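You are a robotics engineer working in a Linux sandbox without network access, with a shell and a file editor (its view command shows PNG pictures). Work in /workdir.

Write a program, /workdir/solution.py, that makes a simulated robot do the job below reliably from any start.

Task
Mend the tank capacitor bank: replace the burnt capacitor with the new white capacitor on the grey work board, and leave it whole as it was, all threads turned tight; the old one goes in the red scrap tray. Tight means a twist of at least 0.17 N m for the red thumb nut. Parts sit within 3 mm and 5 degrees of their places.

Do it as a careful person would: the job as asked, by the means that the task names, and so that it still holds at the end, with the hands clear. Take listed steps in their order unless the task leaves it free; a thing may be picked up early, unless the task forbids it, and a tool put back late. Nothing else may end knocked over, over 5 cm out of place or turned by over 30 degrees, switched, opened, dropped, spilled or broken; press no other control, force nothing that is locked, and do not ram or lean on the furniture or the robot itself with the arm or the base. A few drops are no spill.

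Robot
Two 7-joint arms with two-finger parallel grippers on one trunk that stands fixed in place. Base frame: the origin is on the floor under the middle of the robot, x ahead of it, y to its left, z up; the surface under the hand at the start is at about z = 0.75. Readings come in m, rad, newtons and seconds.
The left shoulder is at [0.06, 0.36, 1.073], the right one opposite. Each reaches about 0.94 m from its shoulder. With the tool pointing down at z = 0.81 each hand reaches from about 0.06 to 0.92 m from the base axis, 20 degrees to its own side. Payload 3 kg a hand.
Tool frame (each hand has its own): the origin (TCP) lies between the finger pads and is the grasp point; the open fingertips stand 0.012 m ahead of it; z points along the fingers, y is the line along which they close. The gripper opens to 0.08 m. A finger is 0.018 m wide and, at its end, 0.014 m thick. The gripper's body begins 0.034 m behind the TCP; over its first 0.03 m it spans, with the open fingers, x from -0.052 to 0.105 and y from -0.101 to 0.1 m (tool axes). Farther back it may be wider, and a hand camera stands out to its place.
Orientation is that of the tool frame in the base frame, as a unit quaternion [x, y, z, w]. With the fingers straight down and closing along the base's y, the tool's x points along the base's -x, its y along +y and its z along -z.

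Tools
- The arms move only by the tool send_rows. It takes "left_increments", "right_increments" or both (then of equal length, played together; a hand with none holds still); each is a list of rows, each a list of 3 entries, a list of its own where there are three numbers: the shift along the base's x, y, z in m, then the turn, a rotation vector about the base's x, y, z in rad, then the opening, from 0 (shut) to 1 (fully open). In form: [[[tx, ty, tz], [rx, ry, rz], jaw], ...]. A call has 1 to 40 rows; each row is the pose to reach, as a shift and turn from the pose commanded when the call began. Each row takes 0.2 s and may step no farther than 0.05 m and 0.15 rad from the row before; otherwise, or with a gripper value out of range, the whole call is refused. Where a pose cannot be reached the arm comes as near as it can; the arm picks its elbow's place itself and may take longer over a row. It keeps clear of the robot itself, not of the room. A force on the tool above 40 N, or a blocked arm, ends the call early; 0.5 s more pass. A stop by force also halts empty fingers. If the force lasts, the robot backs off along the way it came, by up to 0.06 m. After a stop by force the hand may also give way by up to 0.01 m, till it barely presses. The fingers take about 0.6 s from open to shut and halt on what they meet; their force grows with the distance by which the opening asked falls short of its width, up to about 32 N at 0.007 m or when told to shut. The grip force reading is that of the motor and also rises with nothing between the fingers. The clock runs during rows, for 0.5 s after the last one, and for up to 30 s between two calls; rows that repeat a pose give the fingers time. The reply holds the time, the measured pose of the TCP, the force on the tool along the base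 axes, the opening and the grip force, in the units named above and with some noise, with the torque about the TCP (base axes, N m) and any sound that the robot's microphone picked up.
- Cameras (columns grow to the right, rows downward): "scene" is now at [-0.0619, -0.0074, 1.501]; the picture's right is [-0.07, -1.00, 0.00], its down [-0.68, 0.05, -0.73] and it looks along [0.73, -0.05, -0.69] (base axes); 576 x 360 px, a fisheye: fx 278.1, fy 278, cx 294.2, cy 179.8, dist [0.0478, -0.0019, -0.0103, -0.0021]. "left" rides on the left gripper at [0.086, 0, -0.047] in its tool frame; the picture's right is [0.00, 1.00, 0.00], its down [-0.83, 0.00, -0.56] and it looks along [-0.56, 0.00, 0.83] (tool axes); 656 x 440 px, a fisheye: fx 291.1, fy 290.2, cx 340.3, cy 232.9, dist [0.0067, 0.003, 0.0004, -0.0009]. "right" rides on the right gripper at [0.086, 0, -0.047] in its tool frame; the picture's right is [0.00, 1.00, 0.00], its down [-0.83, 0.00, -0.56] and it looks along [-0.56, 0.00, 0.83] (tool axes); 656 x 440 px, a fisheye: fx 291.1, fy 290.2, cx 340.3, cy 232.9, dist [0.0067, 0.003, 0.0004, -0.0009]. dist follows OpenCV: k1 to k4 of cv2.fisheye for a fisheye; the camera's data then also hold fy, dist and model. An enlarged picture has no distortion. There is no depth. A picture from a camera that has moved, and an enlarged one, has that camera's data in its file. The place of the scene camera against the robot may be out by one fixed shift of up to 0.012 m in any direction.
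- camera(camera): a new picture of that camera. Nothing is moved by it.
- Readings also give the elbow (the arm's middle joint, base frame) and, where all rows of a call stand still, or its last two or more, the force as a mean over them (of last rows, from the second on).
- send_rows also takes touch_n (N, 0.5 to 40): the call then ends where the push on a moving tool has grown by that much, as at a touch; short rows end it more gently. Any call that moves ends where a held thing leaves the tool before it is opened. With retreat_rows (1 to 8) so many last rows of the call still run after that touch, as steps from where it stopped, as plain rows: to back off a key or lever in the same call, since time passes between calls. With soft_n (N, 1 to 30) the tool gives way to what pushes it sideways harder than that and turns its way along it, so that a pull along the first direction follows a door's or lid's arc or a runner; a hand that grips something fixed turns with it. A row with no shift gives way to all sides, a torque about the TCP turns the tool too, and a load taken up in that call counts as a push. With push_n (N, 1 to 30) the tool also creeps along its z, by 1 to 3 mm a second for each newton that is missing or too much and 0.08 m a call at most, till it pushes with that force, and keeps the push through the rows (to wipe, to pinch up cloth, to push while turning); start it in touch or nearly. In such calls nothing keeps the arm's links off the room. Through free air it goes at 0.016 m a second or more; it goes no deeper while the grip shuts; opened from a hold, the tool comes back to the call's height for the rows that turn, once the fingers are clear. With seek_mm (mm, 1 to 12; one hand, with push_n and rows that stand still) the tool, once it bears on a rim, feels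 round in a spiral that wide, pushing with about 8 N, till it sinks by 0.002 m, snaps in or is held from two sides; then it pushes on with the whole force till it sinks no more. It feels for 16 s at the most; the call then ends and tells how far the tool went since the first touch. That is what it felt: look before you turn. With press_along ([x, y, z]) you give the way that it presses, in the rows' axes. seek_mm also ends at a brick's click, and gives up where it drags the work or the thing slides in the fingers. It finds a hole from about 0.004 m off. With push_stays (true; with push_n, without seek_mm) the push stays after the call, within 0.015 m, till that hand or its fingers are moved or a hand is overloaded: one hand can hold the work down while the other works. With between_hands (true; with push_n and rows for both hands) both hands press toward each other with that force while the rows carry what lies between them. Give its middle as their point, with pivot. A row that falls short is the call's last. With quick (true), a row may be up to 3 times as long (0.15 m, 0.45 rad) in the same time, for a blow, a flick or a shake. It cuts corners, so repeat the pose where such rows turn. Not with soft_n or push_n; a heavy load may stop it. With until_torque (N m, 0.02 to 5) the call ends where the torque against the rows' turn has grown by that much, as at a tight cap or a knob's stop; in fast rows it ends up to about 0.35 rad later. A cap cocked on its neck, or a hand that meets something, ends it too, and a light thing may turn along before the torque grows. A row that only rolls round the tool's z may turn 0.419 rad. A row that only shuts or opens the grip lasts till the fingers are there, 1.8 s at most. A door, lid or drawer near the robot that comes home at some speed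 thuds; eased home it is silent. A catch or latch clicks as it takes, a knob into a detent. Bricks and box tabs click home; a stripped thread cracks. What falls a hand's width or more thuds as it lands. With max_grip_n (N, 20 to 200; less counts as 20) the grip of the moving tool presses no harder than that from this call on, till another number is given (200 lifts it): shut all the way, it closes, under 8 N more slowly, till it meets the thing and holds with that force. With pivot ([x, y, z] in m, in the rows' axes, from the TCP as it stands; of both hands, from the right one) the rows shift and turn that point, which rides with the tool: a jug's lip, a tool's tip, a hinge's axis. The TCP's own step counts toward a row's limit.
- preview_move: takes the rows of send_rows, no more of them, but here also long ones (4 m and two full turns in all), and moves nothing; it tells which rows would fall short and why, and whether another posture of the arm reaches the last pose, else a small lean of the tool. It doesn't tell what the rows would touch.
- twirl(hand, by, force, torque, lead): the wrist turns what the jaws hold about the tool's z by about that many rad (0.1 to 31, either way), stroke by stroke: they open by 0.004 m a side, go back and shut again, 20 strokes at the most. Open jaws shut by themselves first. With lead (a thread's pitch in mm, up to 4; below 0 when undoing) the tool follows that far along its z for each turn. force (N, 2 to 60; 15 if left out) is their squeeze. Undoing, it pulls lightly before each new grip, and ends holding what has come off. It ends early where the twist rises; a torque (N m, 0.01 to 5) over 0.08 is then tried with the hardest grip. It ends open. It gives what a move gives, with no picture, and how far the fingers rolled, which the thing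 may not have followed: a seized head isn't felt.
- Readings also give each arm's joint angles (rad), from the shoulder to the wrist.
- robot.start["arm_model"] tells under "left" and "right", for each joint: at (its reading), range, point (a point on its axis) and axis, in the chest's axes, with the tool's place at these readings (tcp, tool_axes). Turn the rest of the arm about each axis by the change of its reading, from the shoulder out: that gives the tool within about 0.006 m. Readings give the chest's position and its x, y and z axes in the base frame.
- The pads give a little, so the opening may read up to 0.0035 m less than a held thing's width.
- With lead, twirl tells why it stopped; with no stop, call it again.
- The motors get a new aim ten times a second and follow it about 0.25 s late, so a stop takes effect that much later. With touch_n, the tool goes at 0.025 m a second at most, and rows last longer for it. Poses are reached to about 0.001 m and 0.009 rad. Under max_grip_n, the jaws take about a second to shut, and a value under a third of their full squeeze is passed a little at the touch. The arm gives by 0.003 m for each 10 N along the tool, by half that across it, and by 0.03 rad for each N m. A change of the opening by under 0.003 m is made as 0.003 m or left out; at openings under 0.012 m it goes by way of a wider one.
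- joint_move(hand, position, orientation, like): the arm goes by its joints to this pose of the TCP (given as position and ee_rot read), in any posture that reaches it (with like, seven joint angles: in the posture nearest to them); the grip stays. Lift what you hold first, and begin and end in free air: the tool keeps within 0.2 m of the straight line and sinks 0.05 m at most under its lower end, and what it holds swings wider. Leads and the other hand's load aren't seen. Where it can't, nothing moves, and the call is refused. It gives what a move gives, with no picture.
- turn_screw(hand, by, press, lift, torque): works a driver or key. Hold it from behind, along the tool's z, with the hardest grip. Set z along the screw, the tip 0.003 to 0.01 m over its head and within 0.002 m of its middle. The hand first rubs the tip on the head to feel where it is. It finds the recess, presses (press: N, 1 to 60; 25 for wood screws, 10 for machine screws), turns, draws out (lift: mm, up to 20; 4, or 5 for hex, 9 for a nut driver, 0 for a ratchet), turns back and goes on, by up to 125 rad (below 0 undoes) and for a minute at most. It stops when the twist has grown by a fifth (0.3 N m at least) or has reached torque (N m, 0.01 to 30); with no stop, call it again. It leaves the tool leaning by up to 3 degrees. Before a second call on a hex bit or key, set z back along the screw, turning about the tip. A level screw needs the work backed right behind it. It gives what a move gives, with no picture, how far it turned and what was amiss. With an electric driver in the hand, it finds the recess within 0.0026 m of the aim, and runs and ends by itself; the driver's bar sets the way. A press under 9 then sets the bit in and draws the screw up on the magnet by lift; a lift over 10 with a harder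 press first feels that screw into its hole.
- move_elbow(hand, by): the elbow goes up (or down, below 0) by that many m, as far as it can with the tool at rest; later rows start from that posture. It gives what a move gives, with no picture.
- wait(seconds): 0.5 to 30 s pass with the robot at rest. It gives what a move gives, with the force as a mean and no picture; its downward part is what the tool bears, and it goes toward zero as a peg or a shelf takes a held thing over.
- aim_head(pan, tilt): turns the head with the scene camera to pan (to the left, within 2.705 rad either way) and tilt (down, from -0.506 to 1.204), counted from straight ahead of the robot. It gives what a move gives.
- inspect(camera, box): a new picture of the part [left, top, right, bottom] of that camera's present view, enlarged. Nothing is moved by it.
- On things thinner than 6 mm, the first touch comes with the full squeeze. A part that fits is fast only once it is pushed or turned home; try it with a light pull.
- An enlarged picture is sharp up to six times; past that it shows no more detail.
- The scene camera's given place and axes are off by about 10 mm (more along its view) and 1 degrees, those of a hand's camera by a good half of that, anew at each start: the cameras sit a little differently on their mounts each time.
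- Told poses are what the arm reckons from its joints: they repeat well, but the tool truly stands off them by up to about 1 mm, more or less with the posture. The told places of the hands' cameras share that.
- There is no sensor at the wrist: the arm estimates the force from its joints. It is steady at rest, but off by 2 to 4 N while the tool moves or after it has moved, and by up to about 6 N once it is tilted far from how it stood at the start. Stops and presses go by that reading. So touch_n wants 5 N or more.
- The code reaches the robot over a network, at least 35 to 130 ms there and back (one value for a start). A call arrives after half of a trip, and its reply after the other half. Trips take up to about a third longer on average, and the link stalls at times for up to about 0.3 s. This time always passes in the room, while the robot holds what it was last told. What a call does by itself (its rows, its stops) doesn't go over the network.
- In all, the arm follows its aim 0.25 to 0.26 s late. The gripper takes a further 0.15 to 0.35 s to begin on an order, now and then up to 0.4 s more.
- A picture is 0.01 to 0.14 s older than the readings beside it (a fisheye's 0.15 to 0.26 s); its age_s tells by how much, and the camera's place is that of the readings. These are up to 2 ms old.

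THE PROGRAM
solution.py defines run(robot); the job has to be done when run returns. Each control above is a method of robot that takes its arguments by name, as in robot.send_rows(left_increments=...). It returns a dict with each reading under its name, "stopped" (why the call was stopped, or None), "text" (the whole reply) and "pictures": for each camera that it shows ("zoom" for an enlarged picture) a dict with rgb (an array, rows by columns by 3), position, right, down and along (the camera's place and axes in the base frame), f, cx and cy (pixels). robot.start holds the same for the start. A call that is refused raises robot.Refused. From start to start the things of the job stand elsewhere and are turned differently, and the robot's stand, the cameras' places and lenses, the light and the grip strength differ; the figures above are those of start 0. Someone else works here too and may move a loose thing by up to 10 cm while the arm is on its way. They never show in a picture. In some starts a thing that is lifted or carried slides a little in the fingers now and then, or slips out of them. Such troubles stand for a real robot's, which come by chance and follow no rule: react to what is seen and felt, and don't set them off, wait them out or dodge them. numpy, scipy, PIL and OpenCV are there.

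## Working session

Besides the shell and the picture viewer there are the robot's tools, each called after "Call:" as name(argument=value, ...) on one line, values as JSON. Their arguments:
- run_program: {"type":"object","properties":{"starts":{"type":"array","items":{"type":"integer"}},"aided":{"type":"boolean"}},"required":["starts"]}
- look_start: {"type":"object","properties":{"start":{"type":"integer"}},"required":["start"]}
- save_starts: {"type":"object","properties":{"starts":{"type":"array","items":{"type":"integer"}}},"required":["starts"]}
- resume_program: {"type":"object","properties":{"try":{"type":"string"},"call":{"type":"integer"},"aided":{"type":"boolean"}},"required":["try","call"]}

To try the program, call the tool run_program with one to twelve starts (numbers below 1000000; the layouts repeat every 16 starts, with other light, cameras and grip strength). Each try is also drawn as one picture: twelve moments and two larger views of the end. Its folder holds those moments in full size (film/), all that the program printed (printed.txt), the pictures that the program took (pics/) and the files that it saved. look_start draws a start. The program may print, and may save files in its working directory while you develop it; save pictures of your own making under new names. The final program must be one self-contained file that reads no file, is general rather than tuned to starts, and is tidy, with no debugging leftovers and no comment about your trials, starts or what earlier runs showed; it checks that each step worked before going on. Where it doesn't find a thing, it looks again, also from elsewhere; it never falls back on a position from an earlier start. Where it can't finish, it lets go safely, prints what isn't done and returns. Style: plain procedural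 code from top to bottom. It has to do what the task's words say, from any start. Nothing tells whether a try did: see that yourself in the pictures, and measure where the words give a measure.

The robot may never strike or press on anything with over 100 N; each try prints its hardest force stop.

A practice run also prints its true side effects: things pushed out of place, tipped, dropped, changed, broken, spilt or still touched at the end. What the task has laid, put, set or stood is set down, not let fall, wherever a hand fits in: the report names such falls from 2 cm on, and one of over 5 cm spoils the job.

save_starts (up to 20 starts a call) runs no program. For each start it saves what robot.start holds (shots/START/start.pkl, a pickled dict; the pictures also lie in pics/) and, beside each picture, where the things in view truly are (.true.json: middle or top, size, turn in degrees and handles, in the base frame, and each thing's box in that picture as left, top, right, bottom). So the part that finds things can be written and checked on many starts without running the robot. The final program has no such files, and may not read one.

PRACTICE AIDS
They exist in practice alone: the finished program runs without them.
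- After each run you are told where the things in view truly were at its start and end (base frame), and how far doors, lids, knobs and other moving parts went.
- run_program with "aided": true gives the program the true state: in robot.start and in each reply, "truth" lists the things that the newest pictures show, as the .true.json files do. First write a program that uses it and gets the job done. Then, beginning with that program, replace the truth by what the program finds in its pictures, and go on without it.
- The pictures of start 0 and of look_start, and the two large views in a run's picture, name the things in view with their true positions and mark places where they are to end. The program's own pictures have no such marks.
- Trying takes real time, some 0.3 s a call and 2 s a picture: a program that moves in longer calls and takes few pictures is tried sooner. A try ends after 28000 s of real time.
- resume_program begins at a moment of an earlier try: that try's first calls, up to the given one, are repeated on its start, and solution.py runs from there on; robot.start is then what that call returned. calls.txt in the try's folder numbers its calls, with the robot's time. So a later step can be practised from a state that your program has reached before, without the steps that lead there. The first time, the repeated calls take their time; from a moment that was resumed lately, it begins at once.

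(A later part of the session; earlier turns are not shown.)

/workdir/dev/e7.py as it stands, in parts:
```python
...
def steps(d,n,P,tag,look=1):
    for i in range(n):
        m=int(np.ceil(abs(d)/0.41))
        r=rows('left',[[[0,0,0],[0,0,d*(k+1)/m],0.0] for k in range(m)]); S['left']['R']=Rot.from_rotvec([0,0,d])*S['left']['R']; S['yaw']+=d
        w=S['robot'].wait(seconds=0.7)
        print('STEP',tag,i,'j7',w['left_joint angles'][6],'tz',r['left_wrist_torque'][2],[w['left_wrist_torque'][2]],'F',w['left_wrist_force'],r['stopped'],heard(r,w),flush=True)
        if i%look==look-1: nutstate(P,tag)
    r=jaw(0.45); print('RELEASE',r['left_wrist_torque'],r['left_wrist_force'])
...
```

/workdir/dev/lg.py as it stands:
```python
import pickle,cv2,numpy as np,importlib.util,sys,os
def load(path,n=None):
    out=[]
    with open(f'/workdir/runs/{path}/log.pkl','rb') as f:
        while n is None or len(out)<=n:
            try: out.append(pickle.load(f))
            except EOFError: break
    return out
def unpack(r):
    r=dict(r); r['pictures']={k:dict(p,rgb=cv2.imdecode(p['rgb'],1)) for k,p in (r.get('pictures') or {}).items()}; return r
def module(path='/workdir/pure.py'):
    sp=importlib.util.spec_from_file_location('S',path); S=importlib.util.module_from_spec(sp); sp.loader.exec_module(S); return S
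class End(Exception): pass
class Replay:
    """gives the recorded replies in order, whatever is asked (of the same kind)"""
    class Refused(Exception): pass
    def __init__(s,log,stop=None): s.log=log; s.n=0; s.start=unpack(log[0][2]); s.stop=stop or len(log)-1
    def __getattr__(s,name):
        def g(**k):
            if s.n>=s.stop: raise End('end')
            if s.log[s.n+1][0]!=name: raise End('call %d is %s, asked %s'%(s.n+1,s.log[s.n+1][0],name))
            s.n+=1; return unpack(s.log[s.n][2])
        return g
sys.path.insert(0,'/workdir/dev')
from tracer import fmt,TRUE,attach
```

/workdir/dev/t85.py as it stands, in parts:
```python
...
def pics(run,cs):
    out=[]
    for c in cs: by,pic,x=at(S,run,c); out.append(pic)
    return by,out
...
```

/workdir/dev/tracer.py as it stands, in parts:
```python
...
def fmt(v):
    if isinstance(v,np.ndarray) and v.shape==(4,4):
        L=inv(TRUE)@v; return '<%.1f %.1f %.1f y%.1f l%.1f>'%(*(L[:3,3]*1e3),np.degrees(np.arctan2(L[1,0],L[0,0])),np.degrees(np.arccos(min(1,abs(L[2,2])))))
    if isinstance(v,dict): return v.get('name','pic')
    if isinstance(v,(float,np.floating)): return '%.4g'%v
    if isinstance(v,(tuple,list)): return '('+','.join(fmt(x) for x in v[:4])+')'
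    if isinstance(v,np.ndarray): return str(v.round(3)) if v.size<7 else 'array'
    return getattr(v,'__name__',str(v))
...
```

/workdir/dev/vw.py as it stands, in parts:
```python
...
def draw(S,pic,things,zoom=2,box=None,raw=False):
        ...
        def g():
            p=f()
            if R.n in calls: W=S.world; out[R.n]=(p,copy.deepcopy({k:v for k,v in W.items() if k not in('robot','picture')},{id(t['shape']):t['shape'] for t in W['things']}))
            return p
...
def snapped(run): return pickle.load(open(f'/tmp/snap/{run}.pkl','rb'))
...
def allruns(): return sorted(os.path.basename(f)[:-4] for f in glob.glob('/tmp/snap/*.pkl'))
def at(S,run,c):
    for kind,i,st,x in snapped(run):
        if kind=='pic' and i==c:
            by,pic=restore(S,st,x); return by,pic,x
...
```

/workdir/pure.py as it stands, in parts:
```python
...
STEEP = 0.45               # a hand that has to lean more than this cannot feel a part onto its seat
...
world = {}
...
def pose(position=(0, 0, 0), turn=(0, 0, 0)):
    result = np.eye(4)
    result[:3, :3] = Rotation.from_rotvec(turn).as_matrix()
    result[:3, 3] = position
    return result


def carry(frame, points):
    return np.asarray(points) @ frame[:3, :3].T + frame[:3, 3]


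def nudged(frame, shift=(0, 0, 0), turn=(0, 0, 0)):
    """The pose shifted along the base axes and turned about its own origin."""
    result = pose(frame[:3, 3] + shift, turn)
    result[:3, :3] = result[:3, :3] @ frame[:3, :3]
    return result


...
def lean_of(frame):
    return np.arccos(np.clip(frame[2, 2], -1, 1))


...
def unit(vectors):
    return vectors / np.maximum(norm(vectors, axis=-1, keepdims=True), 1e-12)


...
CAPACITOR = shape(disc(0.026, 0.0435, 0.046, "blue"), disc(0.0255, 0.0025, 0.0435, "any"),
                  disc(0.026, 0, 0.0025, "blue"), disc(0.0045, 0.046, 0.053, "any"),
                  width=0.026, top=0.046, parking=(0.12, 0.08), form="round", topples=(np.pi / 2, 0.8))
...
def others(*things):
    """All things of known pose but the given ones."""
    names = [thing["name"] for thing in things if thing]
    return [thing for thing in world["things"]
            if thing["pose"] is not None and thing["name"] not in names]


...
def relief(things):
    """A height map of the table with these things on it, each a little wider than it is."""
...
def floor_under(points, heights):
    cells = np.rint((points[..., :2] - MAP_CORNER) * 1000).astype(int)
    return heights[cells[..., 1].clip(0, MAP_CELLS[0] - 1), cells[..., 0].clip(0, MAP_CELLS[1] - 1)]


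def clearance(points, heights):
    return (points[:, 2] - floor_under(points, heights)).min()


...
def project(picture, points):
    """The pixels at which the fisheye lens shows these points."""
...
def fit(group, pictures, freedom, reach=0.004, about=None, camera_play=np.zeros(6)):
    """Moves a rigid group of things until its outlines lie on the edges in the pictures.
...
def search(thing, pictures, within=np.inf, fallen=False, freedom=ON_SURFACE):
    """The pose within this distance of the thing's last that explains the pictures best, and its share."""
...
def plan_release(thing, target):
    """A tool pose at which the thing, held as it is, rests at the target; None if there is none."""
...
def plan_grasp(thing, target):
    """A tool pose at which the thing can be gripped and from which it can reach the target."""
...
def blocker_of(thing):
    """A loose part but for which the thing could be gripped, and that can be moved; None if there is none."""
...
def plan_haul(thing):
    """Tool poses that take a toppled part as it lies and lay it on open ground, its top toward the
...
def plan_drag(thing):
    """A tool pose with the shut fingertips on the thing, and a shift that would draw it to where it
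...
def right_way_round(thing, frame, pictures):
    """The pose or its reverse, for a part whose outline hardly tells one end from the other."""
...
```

```bash
cd /workdir/dev; cat > t115.py <<'EOF'
from vw import *
import time
S=module(sys.argv[5] if len(sys.argv)>5 else '/workdir/pure.py'); rng=np.random.default_rng(int(sys.argv[4])); S.arm_agrees=lambda f:True
by,pic,x=at(S,sys.argv[1],int(sys.argv[2])); g=by['new capacitor']; g['place']='loose'; g['toppled']=True; K=g['shape']; S.world['held']=None
B=S.world['board']['pose']; H=S.relief(S.others(g)); bulk=K['bulk']; cnt={}
def lie(mid,d):
    f=S.pose(mid)@S.pose(turn=(0,0,np.arctan2(d[1],d[0])+np.pi/2))@S.pose(turn=(np.pi/2,0,0))@S.pose((0,0,-K['top']/2))
    return S.nudged(f,-S.UP*S.clearance(S.carry(f,bulk),H))
n=0
while n<int(sys.argv[3]):
    x,y,yaw=rng.uniform(-0.22,0.16),rng.uniform(-0.08,0.16),rng.uniform(-np.pi,np.pi)
    f=lie(S.carry(B,(x,y,0)),(np.cos(yaw),np.sin(yaw)))
    fl=S.floor_under(S.carry(f,bulk),H)
    if np.ptp(fl)>0.001 or fl[0]>B[2,3]+0.015: continue
    n+=1; steps=[]; t=time.time()
    for k in range(5):
        g['pose']=f
        gr=S.plan_grasp(g,'parked')
        if gr is None:
            if S.blocker_of(g): steps.append('blocker'); break
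            h=S.plan_haul(g)
            if h is None: steps.append('NONE' if S.plan_drag(g) is None else 'drag'); break
            steps.append('haul'); f=h[1]@S.inv(h[0])@f; continue
        g['grip']=S.inv(gr)@f; r=S.plan_release(g,'parked'); e=r@g['grip']; lean=np.degrees(S.lean_of(e)); steps.append('%.0f'%lean)
        if lean<26: break
        d=S.unit(e[:3,2]*(1,1,0)); f=lie(e[:3,3]+d*0.036,d)
    else: steps.append('LOOP')
    key=' '.join(s if not s.isdigit() else 'ok' if int(s)<26 else 'fall' for s in steps); cnt[key]=cnt.get(key,0)+1
    if key!='ok': print('%.3f %.3f top %.0f'%(x,y,(np.degrees(yaw)-45+180)%360-180),steps,'%.0fs'%(time.time()-t),flush=True)
print(cnt)
EOF
time python3 t115.py 049_start24 156 60 1; grep -n "topples" ../src/*.py
```

```text
../src/a_model.py:182:def shape(*solids, slop=0.0012, topples=(), **handling):
../src/a_model.py:185:    slop is how far its true outline may lie off the model, and topples lists the turns about its x
../src/a_model.py:190:    return dict(handling, slop=slop, topples=topples, filled=filled, middle=solids[0]["corners"].mean(0),
../src/a_model.py:199:            width=0.0244, top=0.013, parking=(0.096, 0.08), form="round", topples=(np.pi, np.pi / 2))
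../src/a_model.py:201:               width=0.018, top=0.018, parking=(0.032, 0.08), form="round", topples=(np.pi / 2,))
../src/a_model.py:204:                  width=0.026, top=0.046, parking=(0.12, 0.08), form="round", topples=(np.pi / 2, 0.8))
../src/a_model.py:206:              width=0.026, top=0.046, parking=(0.12, 0.08), form="round", topples=(np.pi / 2, 0.8))
../src/a_model.py:208:            width=0.02, top=0.017, parking=(0.0, 0.12), form="strip", topples=(np.pi / 2, -np.pi / 2))
../src/a_model.py:210:              width=0.05, top=0.019, parking=(0.0, 0.157), form="strip", topples=(2.16, -2.16, np.pi))
../src/b_see.py:241:    leans = (0, *kind["topples"]) if fallen else (0,)
../src/d_plan.py:243:                           for angle in (0.7, np.pi - GUARD["topples"][0]))Traceback (most recent call last):
  File "/workdir/dev/t115.py", line 4, in <module>
    by,pic,x=at(S,sys.argv[1],int(sys.argv[2])); g=by['new capacitor']; g['place']='loose'; g['toppled']=True; K=g['shape']; S.world['held']=None
             ~~^^^^^^^^^^^^^^^^^^^^^^^^^^^^^^^^
  File "/workdir/dev/vw.py", line 42, in at
    for kind,i,st,x in snapped(run):
                       ~~~~~~~^^^^^
  File "/workdir/dev/vw.py", line 38, in snapped
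    def snapped(run): return pickle.load(open(f'/tmp/snap/{run}.pkl','rb'))
                                         ~~~~^^^^^^^^^^^^^^^^^^^^^^^^^^^^^
FileNotFoundError: [Errno 2] No such file or directory: '/tmp/snap/049_start24.pkl'

real	0m0.444s
user	0m0.550s
sys	0m0.047s
```

```bash
cd /workdir/dev; cat vw.py; ls /tmp/snap | tr '\n' ' '; grep -ln "/tmp/snap" *.py; time python3 t115.py 046_start0 157 60 1
```

```text
from lg import *
import copy
def replay(run,stop,path='/workdir/pure.py',hook=None):
    """replays a run with a given program up to a call; returns module and the robot"""
    S=module(path); R=Replay(load(run,stop),stop)
    if hook: hook(S,R)
    try: S.run(R)
    except End as e:
        if str(e)!='end': print('replay ended:',e)
    return S,R
def draw(S,pic,things,zoom=2,box=None,raw=False):
    im=np.clip(pic['image']*255*1.3,0,255).astype(np.uint8)[...,::-1].copy(); im=cv2.resize(im,None,fx=zoom,fy=zoom,interpolation=cv2.INTER_CUBIC)
    for t in things:
        for solid in t['shape']['marks']:
            P,O=S.outline(solid,t['pose'],pic['eye']); free=S.unhidden(pic,P+0.0007*O,S.others(t)+[t])
            if not free.any(): continue
            P,O=P[free],O[free]; f=S.edge_offsets(pic,P,O,solid['colour'],0.0015)
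            for p,ok in zip(S.project(pic,P),np.abs(f)<0.0015): cv2.circle(im,tuple(np.rint((p+0.5)*zoom-0.5).astype(int)),1,(0,255,0) if ok else (255,0,255),-1)
    if box: im=im[box[1]*zoom:box[3]*zoom,box[0]*zoom:box[2]*zoom]
    return im
def snaps(run,calls,path):
    """world states right after the pictures of these calls"""
    out={}
    def hook(S,R):
        f=S.take_picture
        def g():
            p=f()
            if R.n in calls: W=S.world; out[R.n]=(p,copy.deepcopy({k:v for k,v in W.items() if k not in('robot','picture')},{id(t['shape']):t['shape'] for t in W['things']}))
            return p
        S.take_picture=g
    S,R=replay(run,max(calls),path,hook); return S,out
def restore(S,st,reply=None):
    W=S.world; W.clear(); W.update(copy.deepcopy(st))
    for t in W['things']: t['shape']=getattr(S,t['shape']); t.setdefault('doubtful',False)
    by={t['name']:t for t in W['things']}; W.update(held=by.get(st['held']),base=by['bank'],board=by['work board'],tray=by['scrap tray'])
    if reply is not None: return by,S.prepared(unpack(reply)['pictures']['left'],dict(pose=S.tool(),shape=S.fingers(round(W['reading']['left_opening']*1000))))
    return by
def snapped(run): return pickle.load(open(f'/tmp/snap/{run}.pkl','rb'))
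import glob
def allruns(): return sorted(os.path.basename(f)[:-4] for f in glob.glob('/tmp/snap/*.pkl'))
def at(S,run,c):
    for kind,i,st,x in snapped(run):
        if kind=='pic' and i==c:
            by,pic=restore(S,st,x); return by,pic,x
def plain(pic): return np.clip(pic['image']*255*1.3,0,255).astype(np.uint8)[...,::-1].copy()
012_start13.pkl 012_start2.pkl 012_start4.pkl 012_start7.pkl 012_start9.pkl 013_start16.pkl 013_start17.pkl 013_start19.pkl 013_start21.pkl 013_start22.pkl 013_start24.pkl 013_start26.pkl 013_start27.pkl 013_start28.pkl 013_start30.pkl 013_start31.pkl 013_start33.pkl 016_start16.pkl 016_start17.pkl 016_start21.pkl 016_start22.pkl 016_start24.pkl 016_start30.pkl 016_start34.pkl 016_start35.pkl 016_start36.pkl 016_start39.pkl 016_start41.pkl 016_start43.pkl 017_start1.pkl 017_start10.pkl 017_start12.pkl 017_start14.pkl 017_start2.pkl 017_start3.pkl 017_start4.pkl 017_start5.pkl 017_start6.pkl 017_start7.pkl 017_start8.pkl 017_start9.pkl 018_start44.pkl 018_start45.pkl 018_start46.pkl 018_start47.pkl 018_start48.pkl 018_start49.pkl 018_start50.pkl 018_start51.pkl 018_start52.pkl 018_start53.pkl 018_start54.pkl 018_start55.pkl 019_start0.pkl 019_start1.pkl 019_start10.pkl 019_start12.pkl 019_start2.pkl 019_start3.pkl 019_start4.pkl 019_start5.pkl 019_start6.pkl 019_start7.pkl 019_start8.pkl 019_start9.pkl 021_start0.pkl 021_start1.pkl 021_start10.pkl 021_start11.pkl 021_start13.pkl 021_start14.pkl 021_start15.pkl 021_start4.pkl 021_start5.pkl 021_start6.pkl 021_start7.pkl 021_start9.pkl 022_start56.pkl 022_start57.pkl 022_start58.pkl 022_start59.pkl 022_start60.pkl 022_start61.pkl 022_start62.pkl 022_start63.pkl 022_start64.pkl 022_start65.pkl 022_start66.pkl 022_start67.pkl 024_start72.pkl 024_start74.pkl 025_start1.pkl 025_start14.pkl 025_start16.pkl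 025_start17.pkl 025_start24.pkl 025_start39.pkl 025_start48.pkl 025_start50.pkl 025_start59.pkl 025_start67.pkl 025_start72.pkl 025_start74.pkl 026_start24.pkl 026_start59.pkl 030_start11.pkl 030_start4.pkl 032_start22.pkl 032_start36.pkl 035_start98.pkl 036_start98.pkl 046_start0.pkl 046_start13.pkl snap.py
vw.py
-0.115 -0.041 top 124 ['NONE'] 1s
-0.116 -0.078 top 7 ['NONE'] 2s
-0.180 0.072 top -88 ['34', '17'] 0s
-0.161 0.042 top -173 ['49', '17'] 0s
0.027 0.066 top 147 ['drag'] 1s
-0.073 -0.075 top 164 ['drag'] 1s
-0.138 0.020 top -58 ['haul', '0'] 1s
0.094 -0.065 top 168 ['NONE'] 1s
0.020 0.068 top 147 ['drag'] 1s
0.067 -0.064 top -165 ['NONE'] 2s
0.140 0.076 top -14 ['40', '17'] 0s
-0.081 -0.066 top 5 ['NONE'] 1s
0.127 0.044 top -116 ['drag'] 1s
-0.154 0.036 top -90 ['54', '14'] 0s
-0.159 0.026 top -67 ['haul', '0'] 1s
-0.143 0.005 top -29 ['drag'] 1s
-0.145 0.035 top -86 ['54', '14'] 0s
-0.039 0.073 top -87 ['46', '17'] 0s
-0.138 -0.003 top -30 ['drag'] 1s
-0.009 0.058 top -178 ['haul', '0'] 1s
0.129 0.125 top -145 ['37', '17'] 0s
0.133 0.130 top -176 ['37', '17'] 0s
-0.137 0.004 top -87 ['drag'] 1s
-0.130 -0.072 top 52 ['NONE'] 1s
-0.088 -0.060 top 9 ['NONE'] 1s
-0.137 0.064 top -34 ['46', '17'] 0s
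-0.127 -0.009 top 120 ['drag'] 1s
-0.013 0.065 top 5 ['haul', '0'] 2s
-0.014 0.070 top -16 ['haul', '0'] 2s
-0.140 0.022 top 34 ['34', '14'] 0s
-0.218 0.043 top 36 ['haul', '0'] 1s
-0.147 0.008 top 141 ['drag'] 2s
-0.053 -0.069 top -137 ['NONE'] 2s
-0.013 0.078 top 176 ['haul', '0'] 2s
-0.216 0.073 top -142 ['26'] 0s
0.155 0.063 top -17 ['52', '17'] 0s
-0.047 0.064 top 170 ['drag'] 1s
-0.018 -0.065 top -7 ['haul', '0'] 0s
-0.124 -0.029 top 111 ['drag'] 1s
0.136 -0.075 top 87 ['NONE'] 2s
-0.115 -0.067 top -1 ['NONE'] 1s
-0.161 0.026 top -74 ['drag'] 1s
0.081 -0.075 top 149 ['NONE'] 2s
-0.025 0.058 top -7 ['haul', '0'] 2s
0.072 -0.060 top 7 ['NONE'] 2s
-0.130 0.036 top 46 ['57', '0'] 0s
{'NONE': 12, 'fall ok': 12, 'ok': 14, 'drag': 12, 'haul ok': 9, 'fall': 1}
real	0m47.330s
user	0m51.290s
sys	0m1.406s
```

```bash
cd /workdir/runs/049_start24; python3 - <<'EOF'
from PIL import Image, ImageDraw
ks=[262,264,266,281]
W=Image.new('RGB',(656*2,440*2))
for i,k in enumerate(ks):
    im=Image.open('pics/%03d_left.png'%k).convert('RGB'); ImageDraw.Draw(im).text((4,4),str(k),fill=(255,255,0)); W.paste(im,(656*(i%2),440*(i//2)))
W.save('/tmp/s24.png')
EOF
cd /workdir; sed -n 195,290p src/b_see.py
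```

```text
                hull = cv2.convexHull(np.rint(project(picture, corners)).astype(np.int32))
                cv2.fillConvexPoly(mask, hull, 0)
                cv2.polylines(mask, [hull], True, 0, 5)
    xs, ys = np.meshgrid(np.arange(0.3, 1.1, cell), np.arange(-0.5, 0.6, cell))
    ground = np.dstack([xs, ys])
    points = np.dstack([ground, floor_under(ground, relief(known)) + height])
    shown = (sample(picture, mask, points) > 0.5) & in_view(picture, points)
    if world["board"]["pose"] is not None:
        on_board = carry(inv(world["board"]["pose"]), points)[..., :2]
        shown &= ((on_board > WORK_AREA[0]) & (on_board < WORK_AREA[1])).all(-1)
    thickness, width, length = sorted(np.ptp(mark["corners"], axis=0))
    shown = cv2.morphologyEx(shown.astype(np.uint8), cv2.MORPH_CLOSE, np.ones((3, 3), np.uint8))
    if thickness > 0.024:
        # So bulky a thing can spare the narrow fringes that shadows add to its patch.
        shown = cv2.morphologyEx(shown, cv2.MORPH_OPEN, np.ones((5, 5), np.uint8))
    count, labels, sizes, _ = cv2.connectedComponentsWithStats(shown)
    misfit = np.abs(np.log(sizes[:, cv2.CC_STAT_AREA] * cell ** 2 / (width * length)))
    found = []
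    for label in sorted(range(1, count), key=misfit.__getitem__):
        patch = points[labels == label]
        middle = np.r_[patch[:, :2].mean(0), np.median(patch[:, 2])]
        if misfit[label] > 2.3 or len(found) == 6:
            break
        if unhidden(picture, middle[None], known)[0]:
            way = np.linalg.eigh(np.cov(patch[:, :2].T))[1][:, 1]
            found.append((middle, np.ptp(patch[:, :2] @ way), np.arctan2(way[1], way[0])))
    return found


def likely_poses(picture, thing, leans):
    """Poses in which the thing, leaning in one of these ways, would account for a patch of its colour."""
    kind, middle = thing["shape"], thing["shape"]["middle"]
    yaw = 0 if thing["pose"] is None else yaw_of(thing["pose"])
    for lean in leans:
        leaning = pose(turn=(lean, 0, 0))
        height = carry(leaning, middle)[2] - carry(leaning, kind["bulk"])[:, 2].min()
        spins = {"strip": sorted(np.arange(-15, 16) * 0.1, key=abs), "box": np.arange(6) * np.pi / 12,
                 "round": np.arange(12) * np.pi / 6 if 0 < lean < np.pi else [0]}[kind["form"]]
        for (centre, _, _), spin in product(patches(picture, thing, height), spins):
            turned = nudged(leaning, turn=UP * (yaw + spin))
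            yield nudged(turned, centre - carry(turned, middle))


def search(thing, pictures, within=np.inf, fallen=False, freedom=ON_SURFACE):
    """The pose within this distance of the thing's last that explains the pictures best, and its share."""
    kind, last, best, best_share = thing["shape"], thing["pose"], None, 0.0
    leans = (0, *kind["topples"]) if fallen else (0,)
    for guess in chain(*[likely_poses(picture, thing, leans) for picture in pictures]):
        if last is None or norm(carry(guess, kind["middle"]) - carry(last, kind["middle"])) < within:
            found, share = fit([dict(thing, pose=guess)], pictures, freedom, reach=0.009)
            if kind["form"] == "strip" and found[:3, 0] @ last[:3, 0] < 0:
                found = found @ pose(turn=UP * np.pi)   # it looks alike from both ends: take the lesser turn
            bulk = carry(found, kind["bulk"])
            share = (share or 0) * np.sqrt(max(in_view(picture, bulk).mean() for picture in pictures))
            if share > best_share and is_free(bulk, others(thing)):
                best, best_share = found, share
            if best_share > 0.9 and not fallen:
                break
    return best, best_share
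```

View /tmp/s24.png

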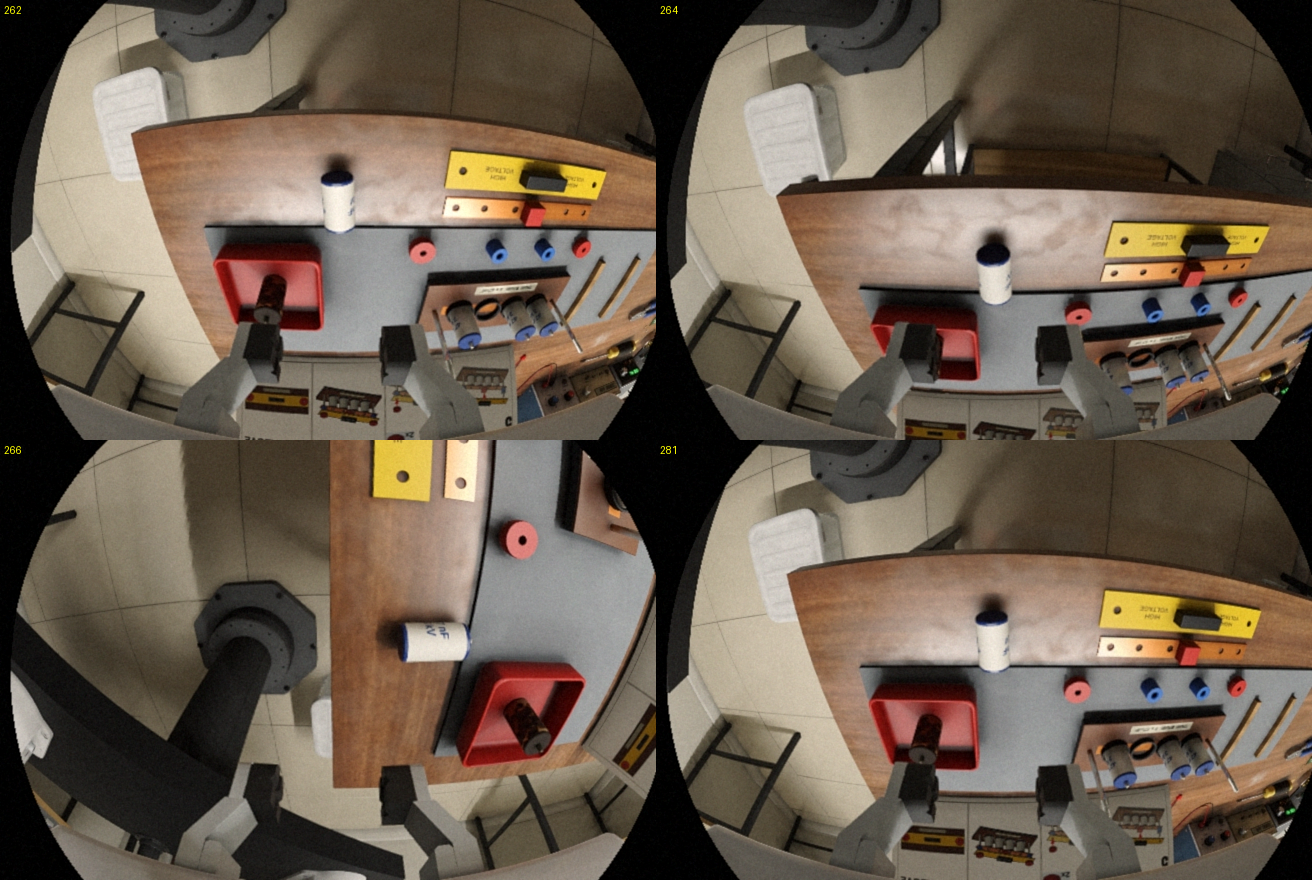

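```bash
cd /workdir/dev; cat snap.py; cat lg.py | head -60; sed -n 60,192p ../src/b_see.py
```

```text
from vw import *
# saves, for each picture of a run, the state just after it was taken; and each sink
run,path=sys.argv[1],sys.argv[2]; out=[]
def state(S):
    W=S.world; names={id(getattr(S,k)):k for k in ('NUT','SLEEVE','CAPACITOR','BURNT','BAR','GUARD','BASE','TRAY','BOARD')}
    return dict(things=[dict(copy.deepcopy({k:v for k,v in t.items() if k!='shape'}),shape=names[id(t['shape'])]) for t in W['things']],held=W['held'] and W['held']['name'],mount=W['mount'].copy(),gain=W['gain'].copy(),table=W['table'],reading={k:v for k,v in W['reading'].items() if k!='pictures'},opening=W['opening'])
def hook(S,R):
    f=S.take_picture
    def g():
        p=f(); out.append(('pic',R.n,state(S),R.log[R.n][2])); return p
    S.take_picture=g; h=S.sink
    def sink(*a):
        st=state(S); r=h(*a); out.append(('sink',R.n,state(S),(a,r,st))); return r
    S.sink=sink
    S.print=lambda *a:None
L=load(run); S,R=replay(run,len(L)-1,path,hook); print(run,R.n,len(L)-1)
os.makedirs('/tmp/snap',exist_ok=True); pickle.dump(out,open(f'/tmp/snap/{run}.pkl','wb'))
import pickle,cv2,numpy as np,importlib.util,sys,os
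def load(path,n=None):
    out=[]
    with open(f'/workdir/runs/{path}/log.pkl','rb') as f:
        while n is None or len(out)<=n:
            try: out.append(pickle.load(f))
            except EOFError: break
    return out
def unpack(r):
    r=dict(r); r['pictures']={k:dict(p,rgb=cv2.imdecode(p['rgb'],1)) for k,p in (r.get('pictures') or {}).items()}; return r
def module(path='/workdir/pure.py'):
    sp=importlib.util.spec_from_file_location('S',path); S=importlib.util.module_from_spec(sp); sp.loader.exec_module(S); return S
class End(Exception): pass
class Replay:
    """gives the recorded replies in order, whatever is asked (of the same kind)"""
    class Refused(Exception): pass
    def __init__(s,log,stop=None): s.log=log; s.n=0; s.start=unpack(log[0][2]); s.stop=stop or len(log)-1
    def __getattr__(s,name):
        def g(**k):
            if s.n>=s.stop: raise End('end')
            if s.log[s.n+1][0]!=name: raise End('call %d is %s, asked %s'%(s.n+1,s.log[s.n+1][0],name))
            s.n+=1; return unpack(s.log[s.n][2])
        return g
sys.path.insert(0,'/workdir/dev')
from tracer import fmt,TRUE,attach
        leave = np.minimum.reduceat(np.where(slopes > 0, crossings, 1), kind["firsts"], axis=1)
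        free &= ~(enter < np.minimum(leave, nearly_there)).any(1)
    return free


def likeness(rgb, colour):
    """How much these rows of balanced pixels look like the named colour, from 0 to 1."""
    red, green, blue = np.moveaxis(rgb, -1, 0)
    level = rgb.max(-1)
    saturation = (level - rgb.min(-1)) / (level + 0.03)
    if colour == "grey":
        return ramp(saturation, 0.2, 0.1) * ramp(level, 0.2, 0.3)
    if colour == "scorched":
        # Soot is less neutral than a shadow on the board, and paler than one on wood unless lit by red.
        soot = ramp(level, 0.32, 0.24) * ramp(saturation - 0.5 * level, -0.045, 0.025)
        lit_red = cv2.dilate(likeness(rgb, "red") * ramp(level, 0.3, 0.4), np.ones((1, 61), np.uint8))
        lit_red *= ramp(red - 2.5 * green, 0.05, 0.0)
        soot *= np.maximum(ramp(saturation, 0.47, 0.37), lit_red)
        return np.maximum(soot, likeness(rgb, "tan") * ramp(saturation, 0.68, 0.58))
    if colour == "blue":
        # The glossy caps turn pale where they mirror a lamp.
        saturation = saturation * (1 + 1.7 * ramp(level, 0.47, 0.57))
    hue = np.degrees(np.arctan2(1.732 * (green - blue), 2 * red - green - blue))
    middle, span, pale, full = HUES[colour]
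    return ramp(np.abs(hue - middle), span + 5, span - 2) * ramp(saturation, pale, full)


def outline(solid, frame, eye):
    """Points on a solid's silhouette as seen from the eye, with the outward direction at each."""
    sights = solid["points"] - carry(inv(frame), eye)
    facing = (solid["faces"] * sights[:, None]).sum(-1) < 0
    rim = facing[:, 0] != facing[:, 1]
    outward = unit(np.cross(solid["ways"][rim], sights[rim]))
    outward *= np.sign((outward * solid["faces"][rim].sum(1)).sum(1, keepdims=True))
    return carry(frame, solid["points"][rim]), outward @ frame[:3, :3].T


def edge_offsets(picture, points, outward, colour, reach):
    """How far outward of each point the colour ends in the picture; NaN where no edge is in reach."""
    blur = 4
    step = norm(points - picture["eye"], axis=1) / picture["f"] / 2
    count = int(reach / np.median(step)) + blur + 2
    offsets = np.arange(-count, count + 1) * step[:, None]
    rgb = sample(picture, picture["image"], points[:, None] + outward[:, None] * offsets[..., None])
    offsets = offsets[:, blur:-blur]
    tint = rgb if colour in ("any", "scorched") else rgb - rgb.mean(-1, keepdims=True)
    score = np.sqrt(norm(tint[:, :-2 * blur] - tint[:, 2 * blur:], axis=-1))
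    score *= 1 - 0.5 * (offsets / offsets[:, -1:]) ** 2
    if colour == "any":
        score *= 0.5
    else:
        like = likeness(rgb, colour)
        score *= like[:, :-2 * blur] * (1.15 - like[:, 2 * blur:])
    each, best = np.arange(len(points)), score.argmax(1)
    across = tint[each[:, None], best[:, None] + np.arange(2 * blur + 1)]
    jump = across[:, :1] - across[:, -1:]
    inner = ((across - across[:, -1:]) * jump).sum(-1) / np.maximum((jump ** 2).sum(-1), 1e-9)
    found = offsets[each, best] + (inner.clip(0, 1).sum(1) - 0.5 - blur) * step
    weakest = 0.09 if colour == "brown" else 0.15
    return np.where(score[each, best] > weakest, found, np.nan)


def edge_equations(group, pictures, reach, about):
    """Relates the edges found to small moves of the group and of the camera on the hand.

    Also gives the share of the visible outline that lies on an edge, or None if little shows.
    """
    rows, shares = [np.zeros((0, 13))], []
    centre, axes, things = about[:3, 3], about[:3, :3], others(*group) + group
    for picture, thing in product(pictures, group):
        matches = []
        for solid in thing["shape"]["marks"]:
            points, outward = outline(solid, thing["pose"], picture["eye"])
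            free = unhidden(picture, points + 0.0007 * outward, things)
            if free.sum() <= len(free) / 4:
                if matches:
                    continue
                break
            points, outward = points[free], outward[free]
            found = edge_offsets(picture, points, outward, solid["colour"], reach)
            rays, turn = points - picture["eye"], picture["hand"]["pose"][:3, :3]
            matches.append(np.mean(np.abs(found) < thing["shape"]["slop"] + 0.002 * norm(rays, axis=1)))
            row = np.c_[outward @ axes, np.cross(points - centre, outward) @ axes,
                        -outward @ turn, -np.cross(rays, outward) @ turn, found]
            rows.append(row[np.isfinite(found)] * (0.5 if solid["colour"] == "any" else 1))
        if matches:
            shares.append(matches[0] * (0.6 + 0.4 * np.mean(matches[1:] or matches)))
    rows = np.vstack(rows)
    return rows[:, :12], rows[:, 12], np.mean(shares) if shares else None


def fit(group, pictures, freedom, reach=0.004, about=None, camera_play=np.zeros(6)):
    """Moves a rigid group of things until its outlines lie on the edges in the pictures.

    freedom holds the expected shifts and turns, along the base axes or those of the frame about;
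    with camera_play the camera's seat on the hand is tuned as well. Returns the first thing's pose
    and the share of the outline that was found, which is None if the group is out of sight.
    """
    if about is None:
        about = pose(carry(group[0]["pose"], group[0]["shape"]["middle"]))
    stiffness = (0.0003 / np.maximum(np.r_[freedom, camera_play], 1e-8)) ** 2
    moved = np.r_[np.zeros(6), world["mount"] * (np.array(camera_play) > 0)]
    finest = 1.25 * group[0]["shape"]["slop"]
    spans = np.geomspace(reach, finest, 2 + int(2 * np.log2(max(reach / finest, 1))))
    for span in [*spans, finest]:
        rows, offsets, share = edge_equations(group, pictures, span, about)
        change = np.zeros(12)
        for _ in range(5):
            weighted = rows.T / (1 + ((offsets - rows @ change) / (span / 4)) ** 2)
            change = np.linalg.solve(weighted @ rows + np.diag(stiffness),
                                     weighted @ offsets - stiffness * moved)
        moved += change
        motion = about @ pose(change[:3], change[3:6]) @ inv(about)
        about = nudged(about, about[:3, :3] @ change[:3])
        group = [dict(thing, pose=motion @ thing["pose"]) for thing in group]
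        if np.any(camera_play):
            world["mount"] = moved[6:].copy()
            for picture in pictures:
                correct_camera(picture)
    return group[0]["pose"], share


def is_seen(share):
    return share is not None and share >= SEEN


def patches(picture, thing, height):
    """Patches of the thing's colour that no other thing explains, taken to lie this far above
    whatever is beneath them. Each is its middle, its length and its direction."""
    mark, known, cell = thing["shape"]["marks"][0], others(thing), 0.002
    mask = cv2.GaussianBlur(likeness(picture["image"], mark["colour"]), (0, 0), 1.0)
    for other in known:
        for solid in other["shape"]["marks"]:
```

```bash
cd /workdir/dev; sed -n 198,211p ../src/a_model.py; python3 snap.py 049_start24 /workdir/pure.py; cat > t116.py <<'EOF'
from vw import *
S=module(); ims=[]
for c in (224,228):
    by,pic,x=at(S,'049_start24',c); g=by['new capacitor']; B=S.world['board']['pose']
    for y,yaw in ((0.1962,0),(0.150,0)):
        g['pose']=B@S.pose((-0.191,y,0.0074),(0,0,yaw))@S.pose(turn=(np.pi/2,0,0))
        f,sh=S.fit([g],[pic],S.ON_SURFACE,reach=0.009); g['pose']=f; f2,sh2=S.fit([g],[pic],S.ANYHOW,reach=0.009); print(c,fmt(f),sh,fmt(f2),sh2)
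        u,v=S.project(pic,S.carry(B,(-0.191,0.15,0.007))[None])[0].astype(int)
        ims.append(draw(S,pic,[g],3,(u-90,v-70,u+90,v+70)))
cv2.imwrite('/tmp/s24.png',np.vstack([np.hstack(ims[:2]),np.hstack(ims[2:])]))
EOF
python3 t116.py
```

```text
NUT = shape(disc(0.0244, 0.0038, 0.013, "red"), disc(0.016, 0, 0.0038),
            width=0.0244, top=0.013, parking=(0.096, 0.08), form="round", topples=(np.pi, np.pi / 2))
SLEEVE = shape(disc(0.018, 0, 0.018, "blue"),
               width=0.018, top=0.018, parking=(0.032, 0.08), form="round", topples=(np.pi / 2,))
CAPACITOR = shape(disc(0.026, 0.0435, 0.046, "blue"), disc(0.0255, 0.0025, 0.0435, "any"),
                  disc(0.026, 0, 0.0025, "blue"), disc(0.0045, 0.046, 0.053, "any"),
                  width=0.026, top=0.046, parking=(0.12, 0.08), form="round", topples=(np.pi / 2, 0.8))
BURNT = shape(disc(0.026, 0, 0.046, "scorched"), disc(0.0045, 0.046, 0.053, "any"),
              width=0.026, top=0.046, parking=(0.12, 0.08), form="round", topples=(np.pi / 2, 0.8))
BAR = shape(slab(0.02, 0.02, 0.003, 0.017, colour="red"), slab(0.19, 0.02, 0, 0.003, colour="any"),
            width=0.02, top=0.017, parking=(0.0, 0.12), form="strip", topples=(np.pi / 2, -np.pi / 2))
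GUARD = shape(slab(0.196, 0.034, 0, 0.004, colour="yellow"), slab(0.05, 0.012, 0.004, 0.019),
              width=0.05, top=0.019, parking=(0.0, 0.157), form="strip", topples=(2.16, -2.16, np.pi))
BASE = shape(slab(0.196, 0.08, 0.0132, 0.0136, colour="brown"), slab(0.196, 0.08, 0, 0.0132),
049_start24 369 369
224 <-192.4 196.4 7.7 y2.1 l90.0> 0.6601646090534979 <-193.4 194.5 9.9 y3.5 l79.9> 0.6538271604938273
224 <-190.7 153.0 7.7 y3.0 l90.0> 0.35592727272727276 <-190.8 135.5 -22.7 y5.6 l73.6> 0.8457408637873753
228 <-193.3 196.5 7.7 y3.5 l90.0> 0.6025730994152046 <-187.7 199.7 19.7 y5.3 l87.4> 0.4542677448337825
228 <-190.6 153.4 7.7 y2.7 l90.0> 0.6266713697824808 <-196.1 148.9 -2.6 y13.1 l82.8> 0.6010666666666666
```

View /tmp/s24.png

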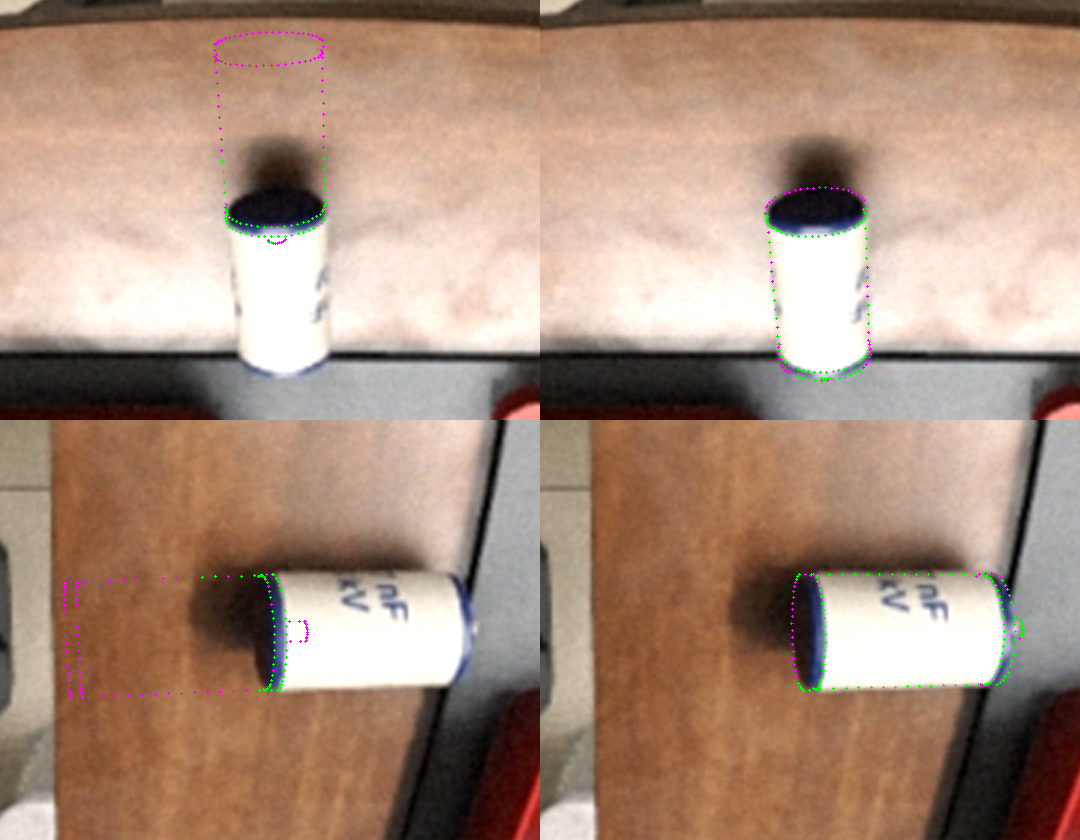

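```bash
cd /workdir/dev; nproc; grep -l "Looking for the new capacitor" ../runs/*/printed.txt | cut -d/ -f3 | tr '\n' ' '; for r in 049_start1 049_start22; do python3 snap.py $r /workdir/pure.py & done; wait; cat > t117.py <<'EOF'
from vw import *
out=[]
for run in allruns():
    L=[e for e in snapped(run) if e[0]=='pic']; seq=[]
    for k,(kind,i,st,x) in enumerate(L):
        g=[t for t in st['things'] if t['name']=='new capacitor'][0]
        if g['pose'] is None and i>20: seq.append(i)
        elif seq:
            nxt=[e for e in L[k:k+4] if e[2]['held']=='new capacitor']
            out.append((run,seq,g['pose'],bool(nxt))); seq=[]
pickle.dump(out,open('/tmp/capfinds.pkl','wb'))
S=module(); 
for run,seq,p,ok in out: print(run,seq,'lean %.0f'%np.degrees(S.lean_of(p)),ok)
EOF
python3 t117.py
```

```text
2
017_start8 018_start50 021_start0 021_start10 021_start11 021_start14 021_start15 021_start4 022_start56 022_start58 022_start59 022_start62 022_start63 022_start67 025_start1 025_start39 030_start10 030_start13 030_start15 030_start7 032_start0 032_start21 032_start28 046_start0 046_start8 047_start0 049_start1 049_start22 049_start24 replay ended: call 326 is send_rows, asked camera
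049_start22 325 491
049_start1 489 489
018_start50 [148, 150, 152] lean 90 False
018_start50 [164, 166, 168] lean 90 False
018_start50 [184, 186, 188] lean 90 True
021_start0 [216, 218, 220] lean 0 False
021_start0 [233, 235, 237] lean 90 True
021_start0 [257, 259, 261] lean 90 True
021_start0 [285, 287, 289] lean 0 True
021_start10 [171, 173, 175] lean 67 True
021_start10 [195, 197, 199] lean 90 True
021_start10 [227, 229, 231] lean 0 True
021_start15 [184, 186, 188, 201, 203, 205, 216, 218, 220] lean 90 True
021_start15 [286, 288, 290, 292, 294, 296, 298, 300, 302] lean 90 True
021_start4 [206, 208, 210] lean 0 False
021_start4 [223, 225, 227] lean 98 True
021_start4 [253, 255, 257] lean 0 True
022_start56 [174, 176, 178] lean 90 True
022_start56 [202, 204, 206] lean 0 False
022_start56 [219, 221, 223] lean 90 True
022_start56 [248, 250, 252] lean 0 True
022_start58 [153, 155, 157] lean 90 True
022_start58 [182, 184, 186] lean 0 True
022_start59 [190, 192, 194] lean 0 True
022_start62 [156, 158, 160] lean 0 True
022_start63 [154, 156, 158, 168, 170, 172, 183, 185, 187, 198, 200, 202] lean 90 True
022_start63 [226, 228, 230] lean 0 False
022_start63 [243, 245, 247, 258, 260, 262, 273, 275, 277] lean 90 True
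022_start63 [302, 304, 306] lean 90 True
022_start67 [158, 160, 162] lean 0 True
025_start1 [153, 155, 157] lean 0 True
025_start39 [149, 151, 153] lean 90 True
025_start39 [175, 177, 179] lean 90 False
025_start39 [193, 195, 197] lean 90 False
025_start39 [211, 213, 215] lean 90 False
025_start39 [229, 231, 233] lean 90 False
025_start39 [247, 249, 251] lean 90 False
025_start39 [265, 267, 269] lean 90 False
025_start39 [283, 285, 287] lean 90 False
025_start39 [301, 303, 305] lean 90 False
049_start1 [201, 203, 205] lean 0 True
049_start22 [186, 188, 190] lean 90 True
049_start22 [217, 219, 221] lean 0 False
049_start22 [234, 236, 238] lean 60 False
049_start24 [167, 169, 171] lean 90 True
049_start24 [192, 194, 196, 198] lean 91 True
049_start24 [224, 226, 228] lean 90 False
049_start24 [242, 244, 246] lean 90 False
049_start24 [260, 262, 264] lean 90 False
049_start24 [282, 284, 286] lean 90 False
049_start24 [300, 302, 304] lean 90 False
049_start24 [322, 324, 326] lean 90 False
049_start24 [340, 342, 344] lean 90 False
```

```bash
cd /workdir/dev; cp ../pure.py /tmp/old.py; python3 - <<'EOF'
s=open('/tmp/old.py').read()
s=s.replace('''        if matches:
            shares.append(matches[0] * (0.6 + 0.4 * np.mean(matches[1:] or matches)))
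''','''        if matches and thing["shape"] is CAPACITOR and lean_of(thing["pose"]) > STEEP:
            shares.append(np.mean(matches[:3]))
        elif matches:
            shares.append(matches[0] * (0.6 + 0.4 * np.mean(matches[1:] or matches)))
''')
open('/tmp/new.py','w').write(s)
EOF
cat > t118.py <<'EOF'
from vw import *
S=module(sys.argv[1]); F=pickle.load(open('/tmp/capfinds.pkl','rb')); res={}
for run,seq,p,ok in F:
    if run=='025_start39' and seq[0]>200: continue
    seq=seq[-3:]; pics=[]
    for c in seq: by,pic,x=at(S,run,c); pics.append(pic)
    g=by['new capacitor']; g['pose']=None; S.world['held']=None
    guess,s0=S.search(dict(g,pose=p),pics[:1],fallen=True)
    if guess is None: print(run,seq,'none'); continue
    tr=dict(g,pose=guess); a,sa=S.search(tr,pics[1:],0.06,fallen=True); b,sb=S.search(tr,pics[1:],0.06,fallen=True,freedom=S.ANYHOW)
    sh,f=max([(sa,a),(sb-0.04,b)],key=lambda o:o[0])
    if f is not None: f=S.right_way_round(g,f,pics[1:])
    res[run,seq[0]]=(s0,sh,f,p,ok)
pickle.dump(res,open(sys.argv[2],'wb'))
EOF
time (python3 t118.py /tmp/old.py /tmp/r_old.pkl & python3 t118.py /tmp/new.py /tmp/r_new.pkl; wait)
cat > t119.py <<'EOF'
from vw import *
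S=module(); A=pickle.load(open('/tmp/r_old.pkl','rb')); B=pickle.load(open(sys.argv[1],'rb'))
for k in A:
    a,b=A[k],B[k]
    d=lambda f,g: 1e3*S.norm(S.carry(f,[(0,0,0),(0,0,.046)])-S.carry(g,[(0,0,0),(0,0,.046)]),axis=1).max() if f is not None and g is not None else -1
    print(k,'gripped' if a[4] else '-------','old %.2f %.2f l%.0f'%(a[0],a[1],np.degrees(S.lean_of(a[2]))),'new %.2f %.2f l%.0f'%(b[0],b[1],np.degrees(S.lean_of(b[2]))),'diff %.1f'%d(a[2],b[2]))
EOF
python3 t119.py /tmp/r_new.pkl
```

```text
Traceback (most recent call last):
  File "/workdir/dev/t118.py", line 12, in <module>
    if f is not None: f=S.right_way_round(g,f,pics[1:])
                        ~~~~~~~~~~~~~~~~~^^^^^^^^^^^^^^
  File "/tmp/new.py", line 1129, in right_way_round
    kind, known = thing["shape"], thing["known"]
                                  ~~~~~^^^^^^^^^
KeyError: 'known'
Traceback (most recent call last):
  File "/workdir/dev/t118.py", line 12, in <module>
    if f is not None: f=S.right_way_round(g,f,pics[1:])
                        ~~~~~~~~~~~~~~~~~^^^^^^^^^^^^^^
  File "/tmp/old.py", line 1127, in right_way_round
    kind, known = thing["shape"], thing["known"]
                                  ~~~~~^^^^^^^^^
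KeyError: 'known'

real	0m12.138s
user	0m23.162s
sys	0m0.432s
Traceback (most recent call last):
  File "/workdir/dev/t119.py", line 2, in <module>
    S=module(); A=pickle.load(open('/tmp/r_old.pkl','rb')); B=pickle.load(open(sys.argv[1],'rb'))
                              ~~~~^^^^^^^^^^^^^^^^^^^^^^^
FileNotFoundError: [Errno 2] No such file or directory: '/tmp/r_old.pkl'
```

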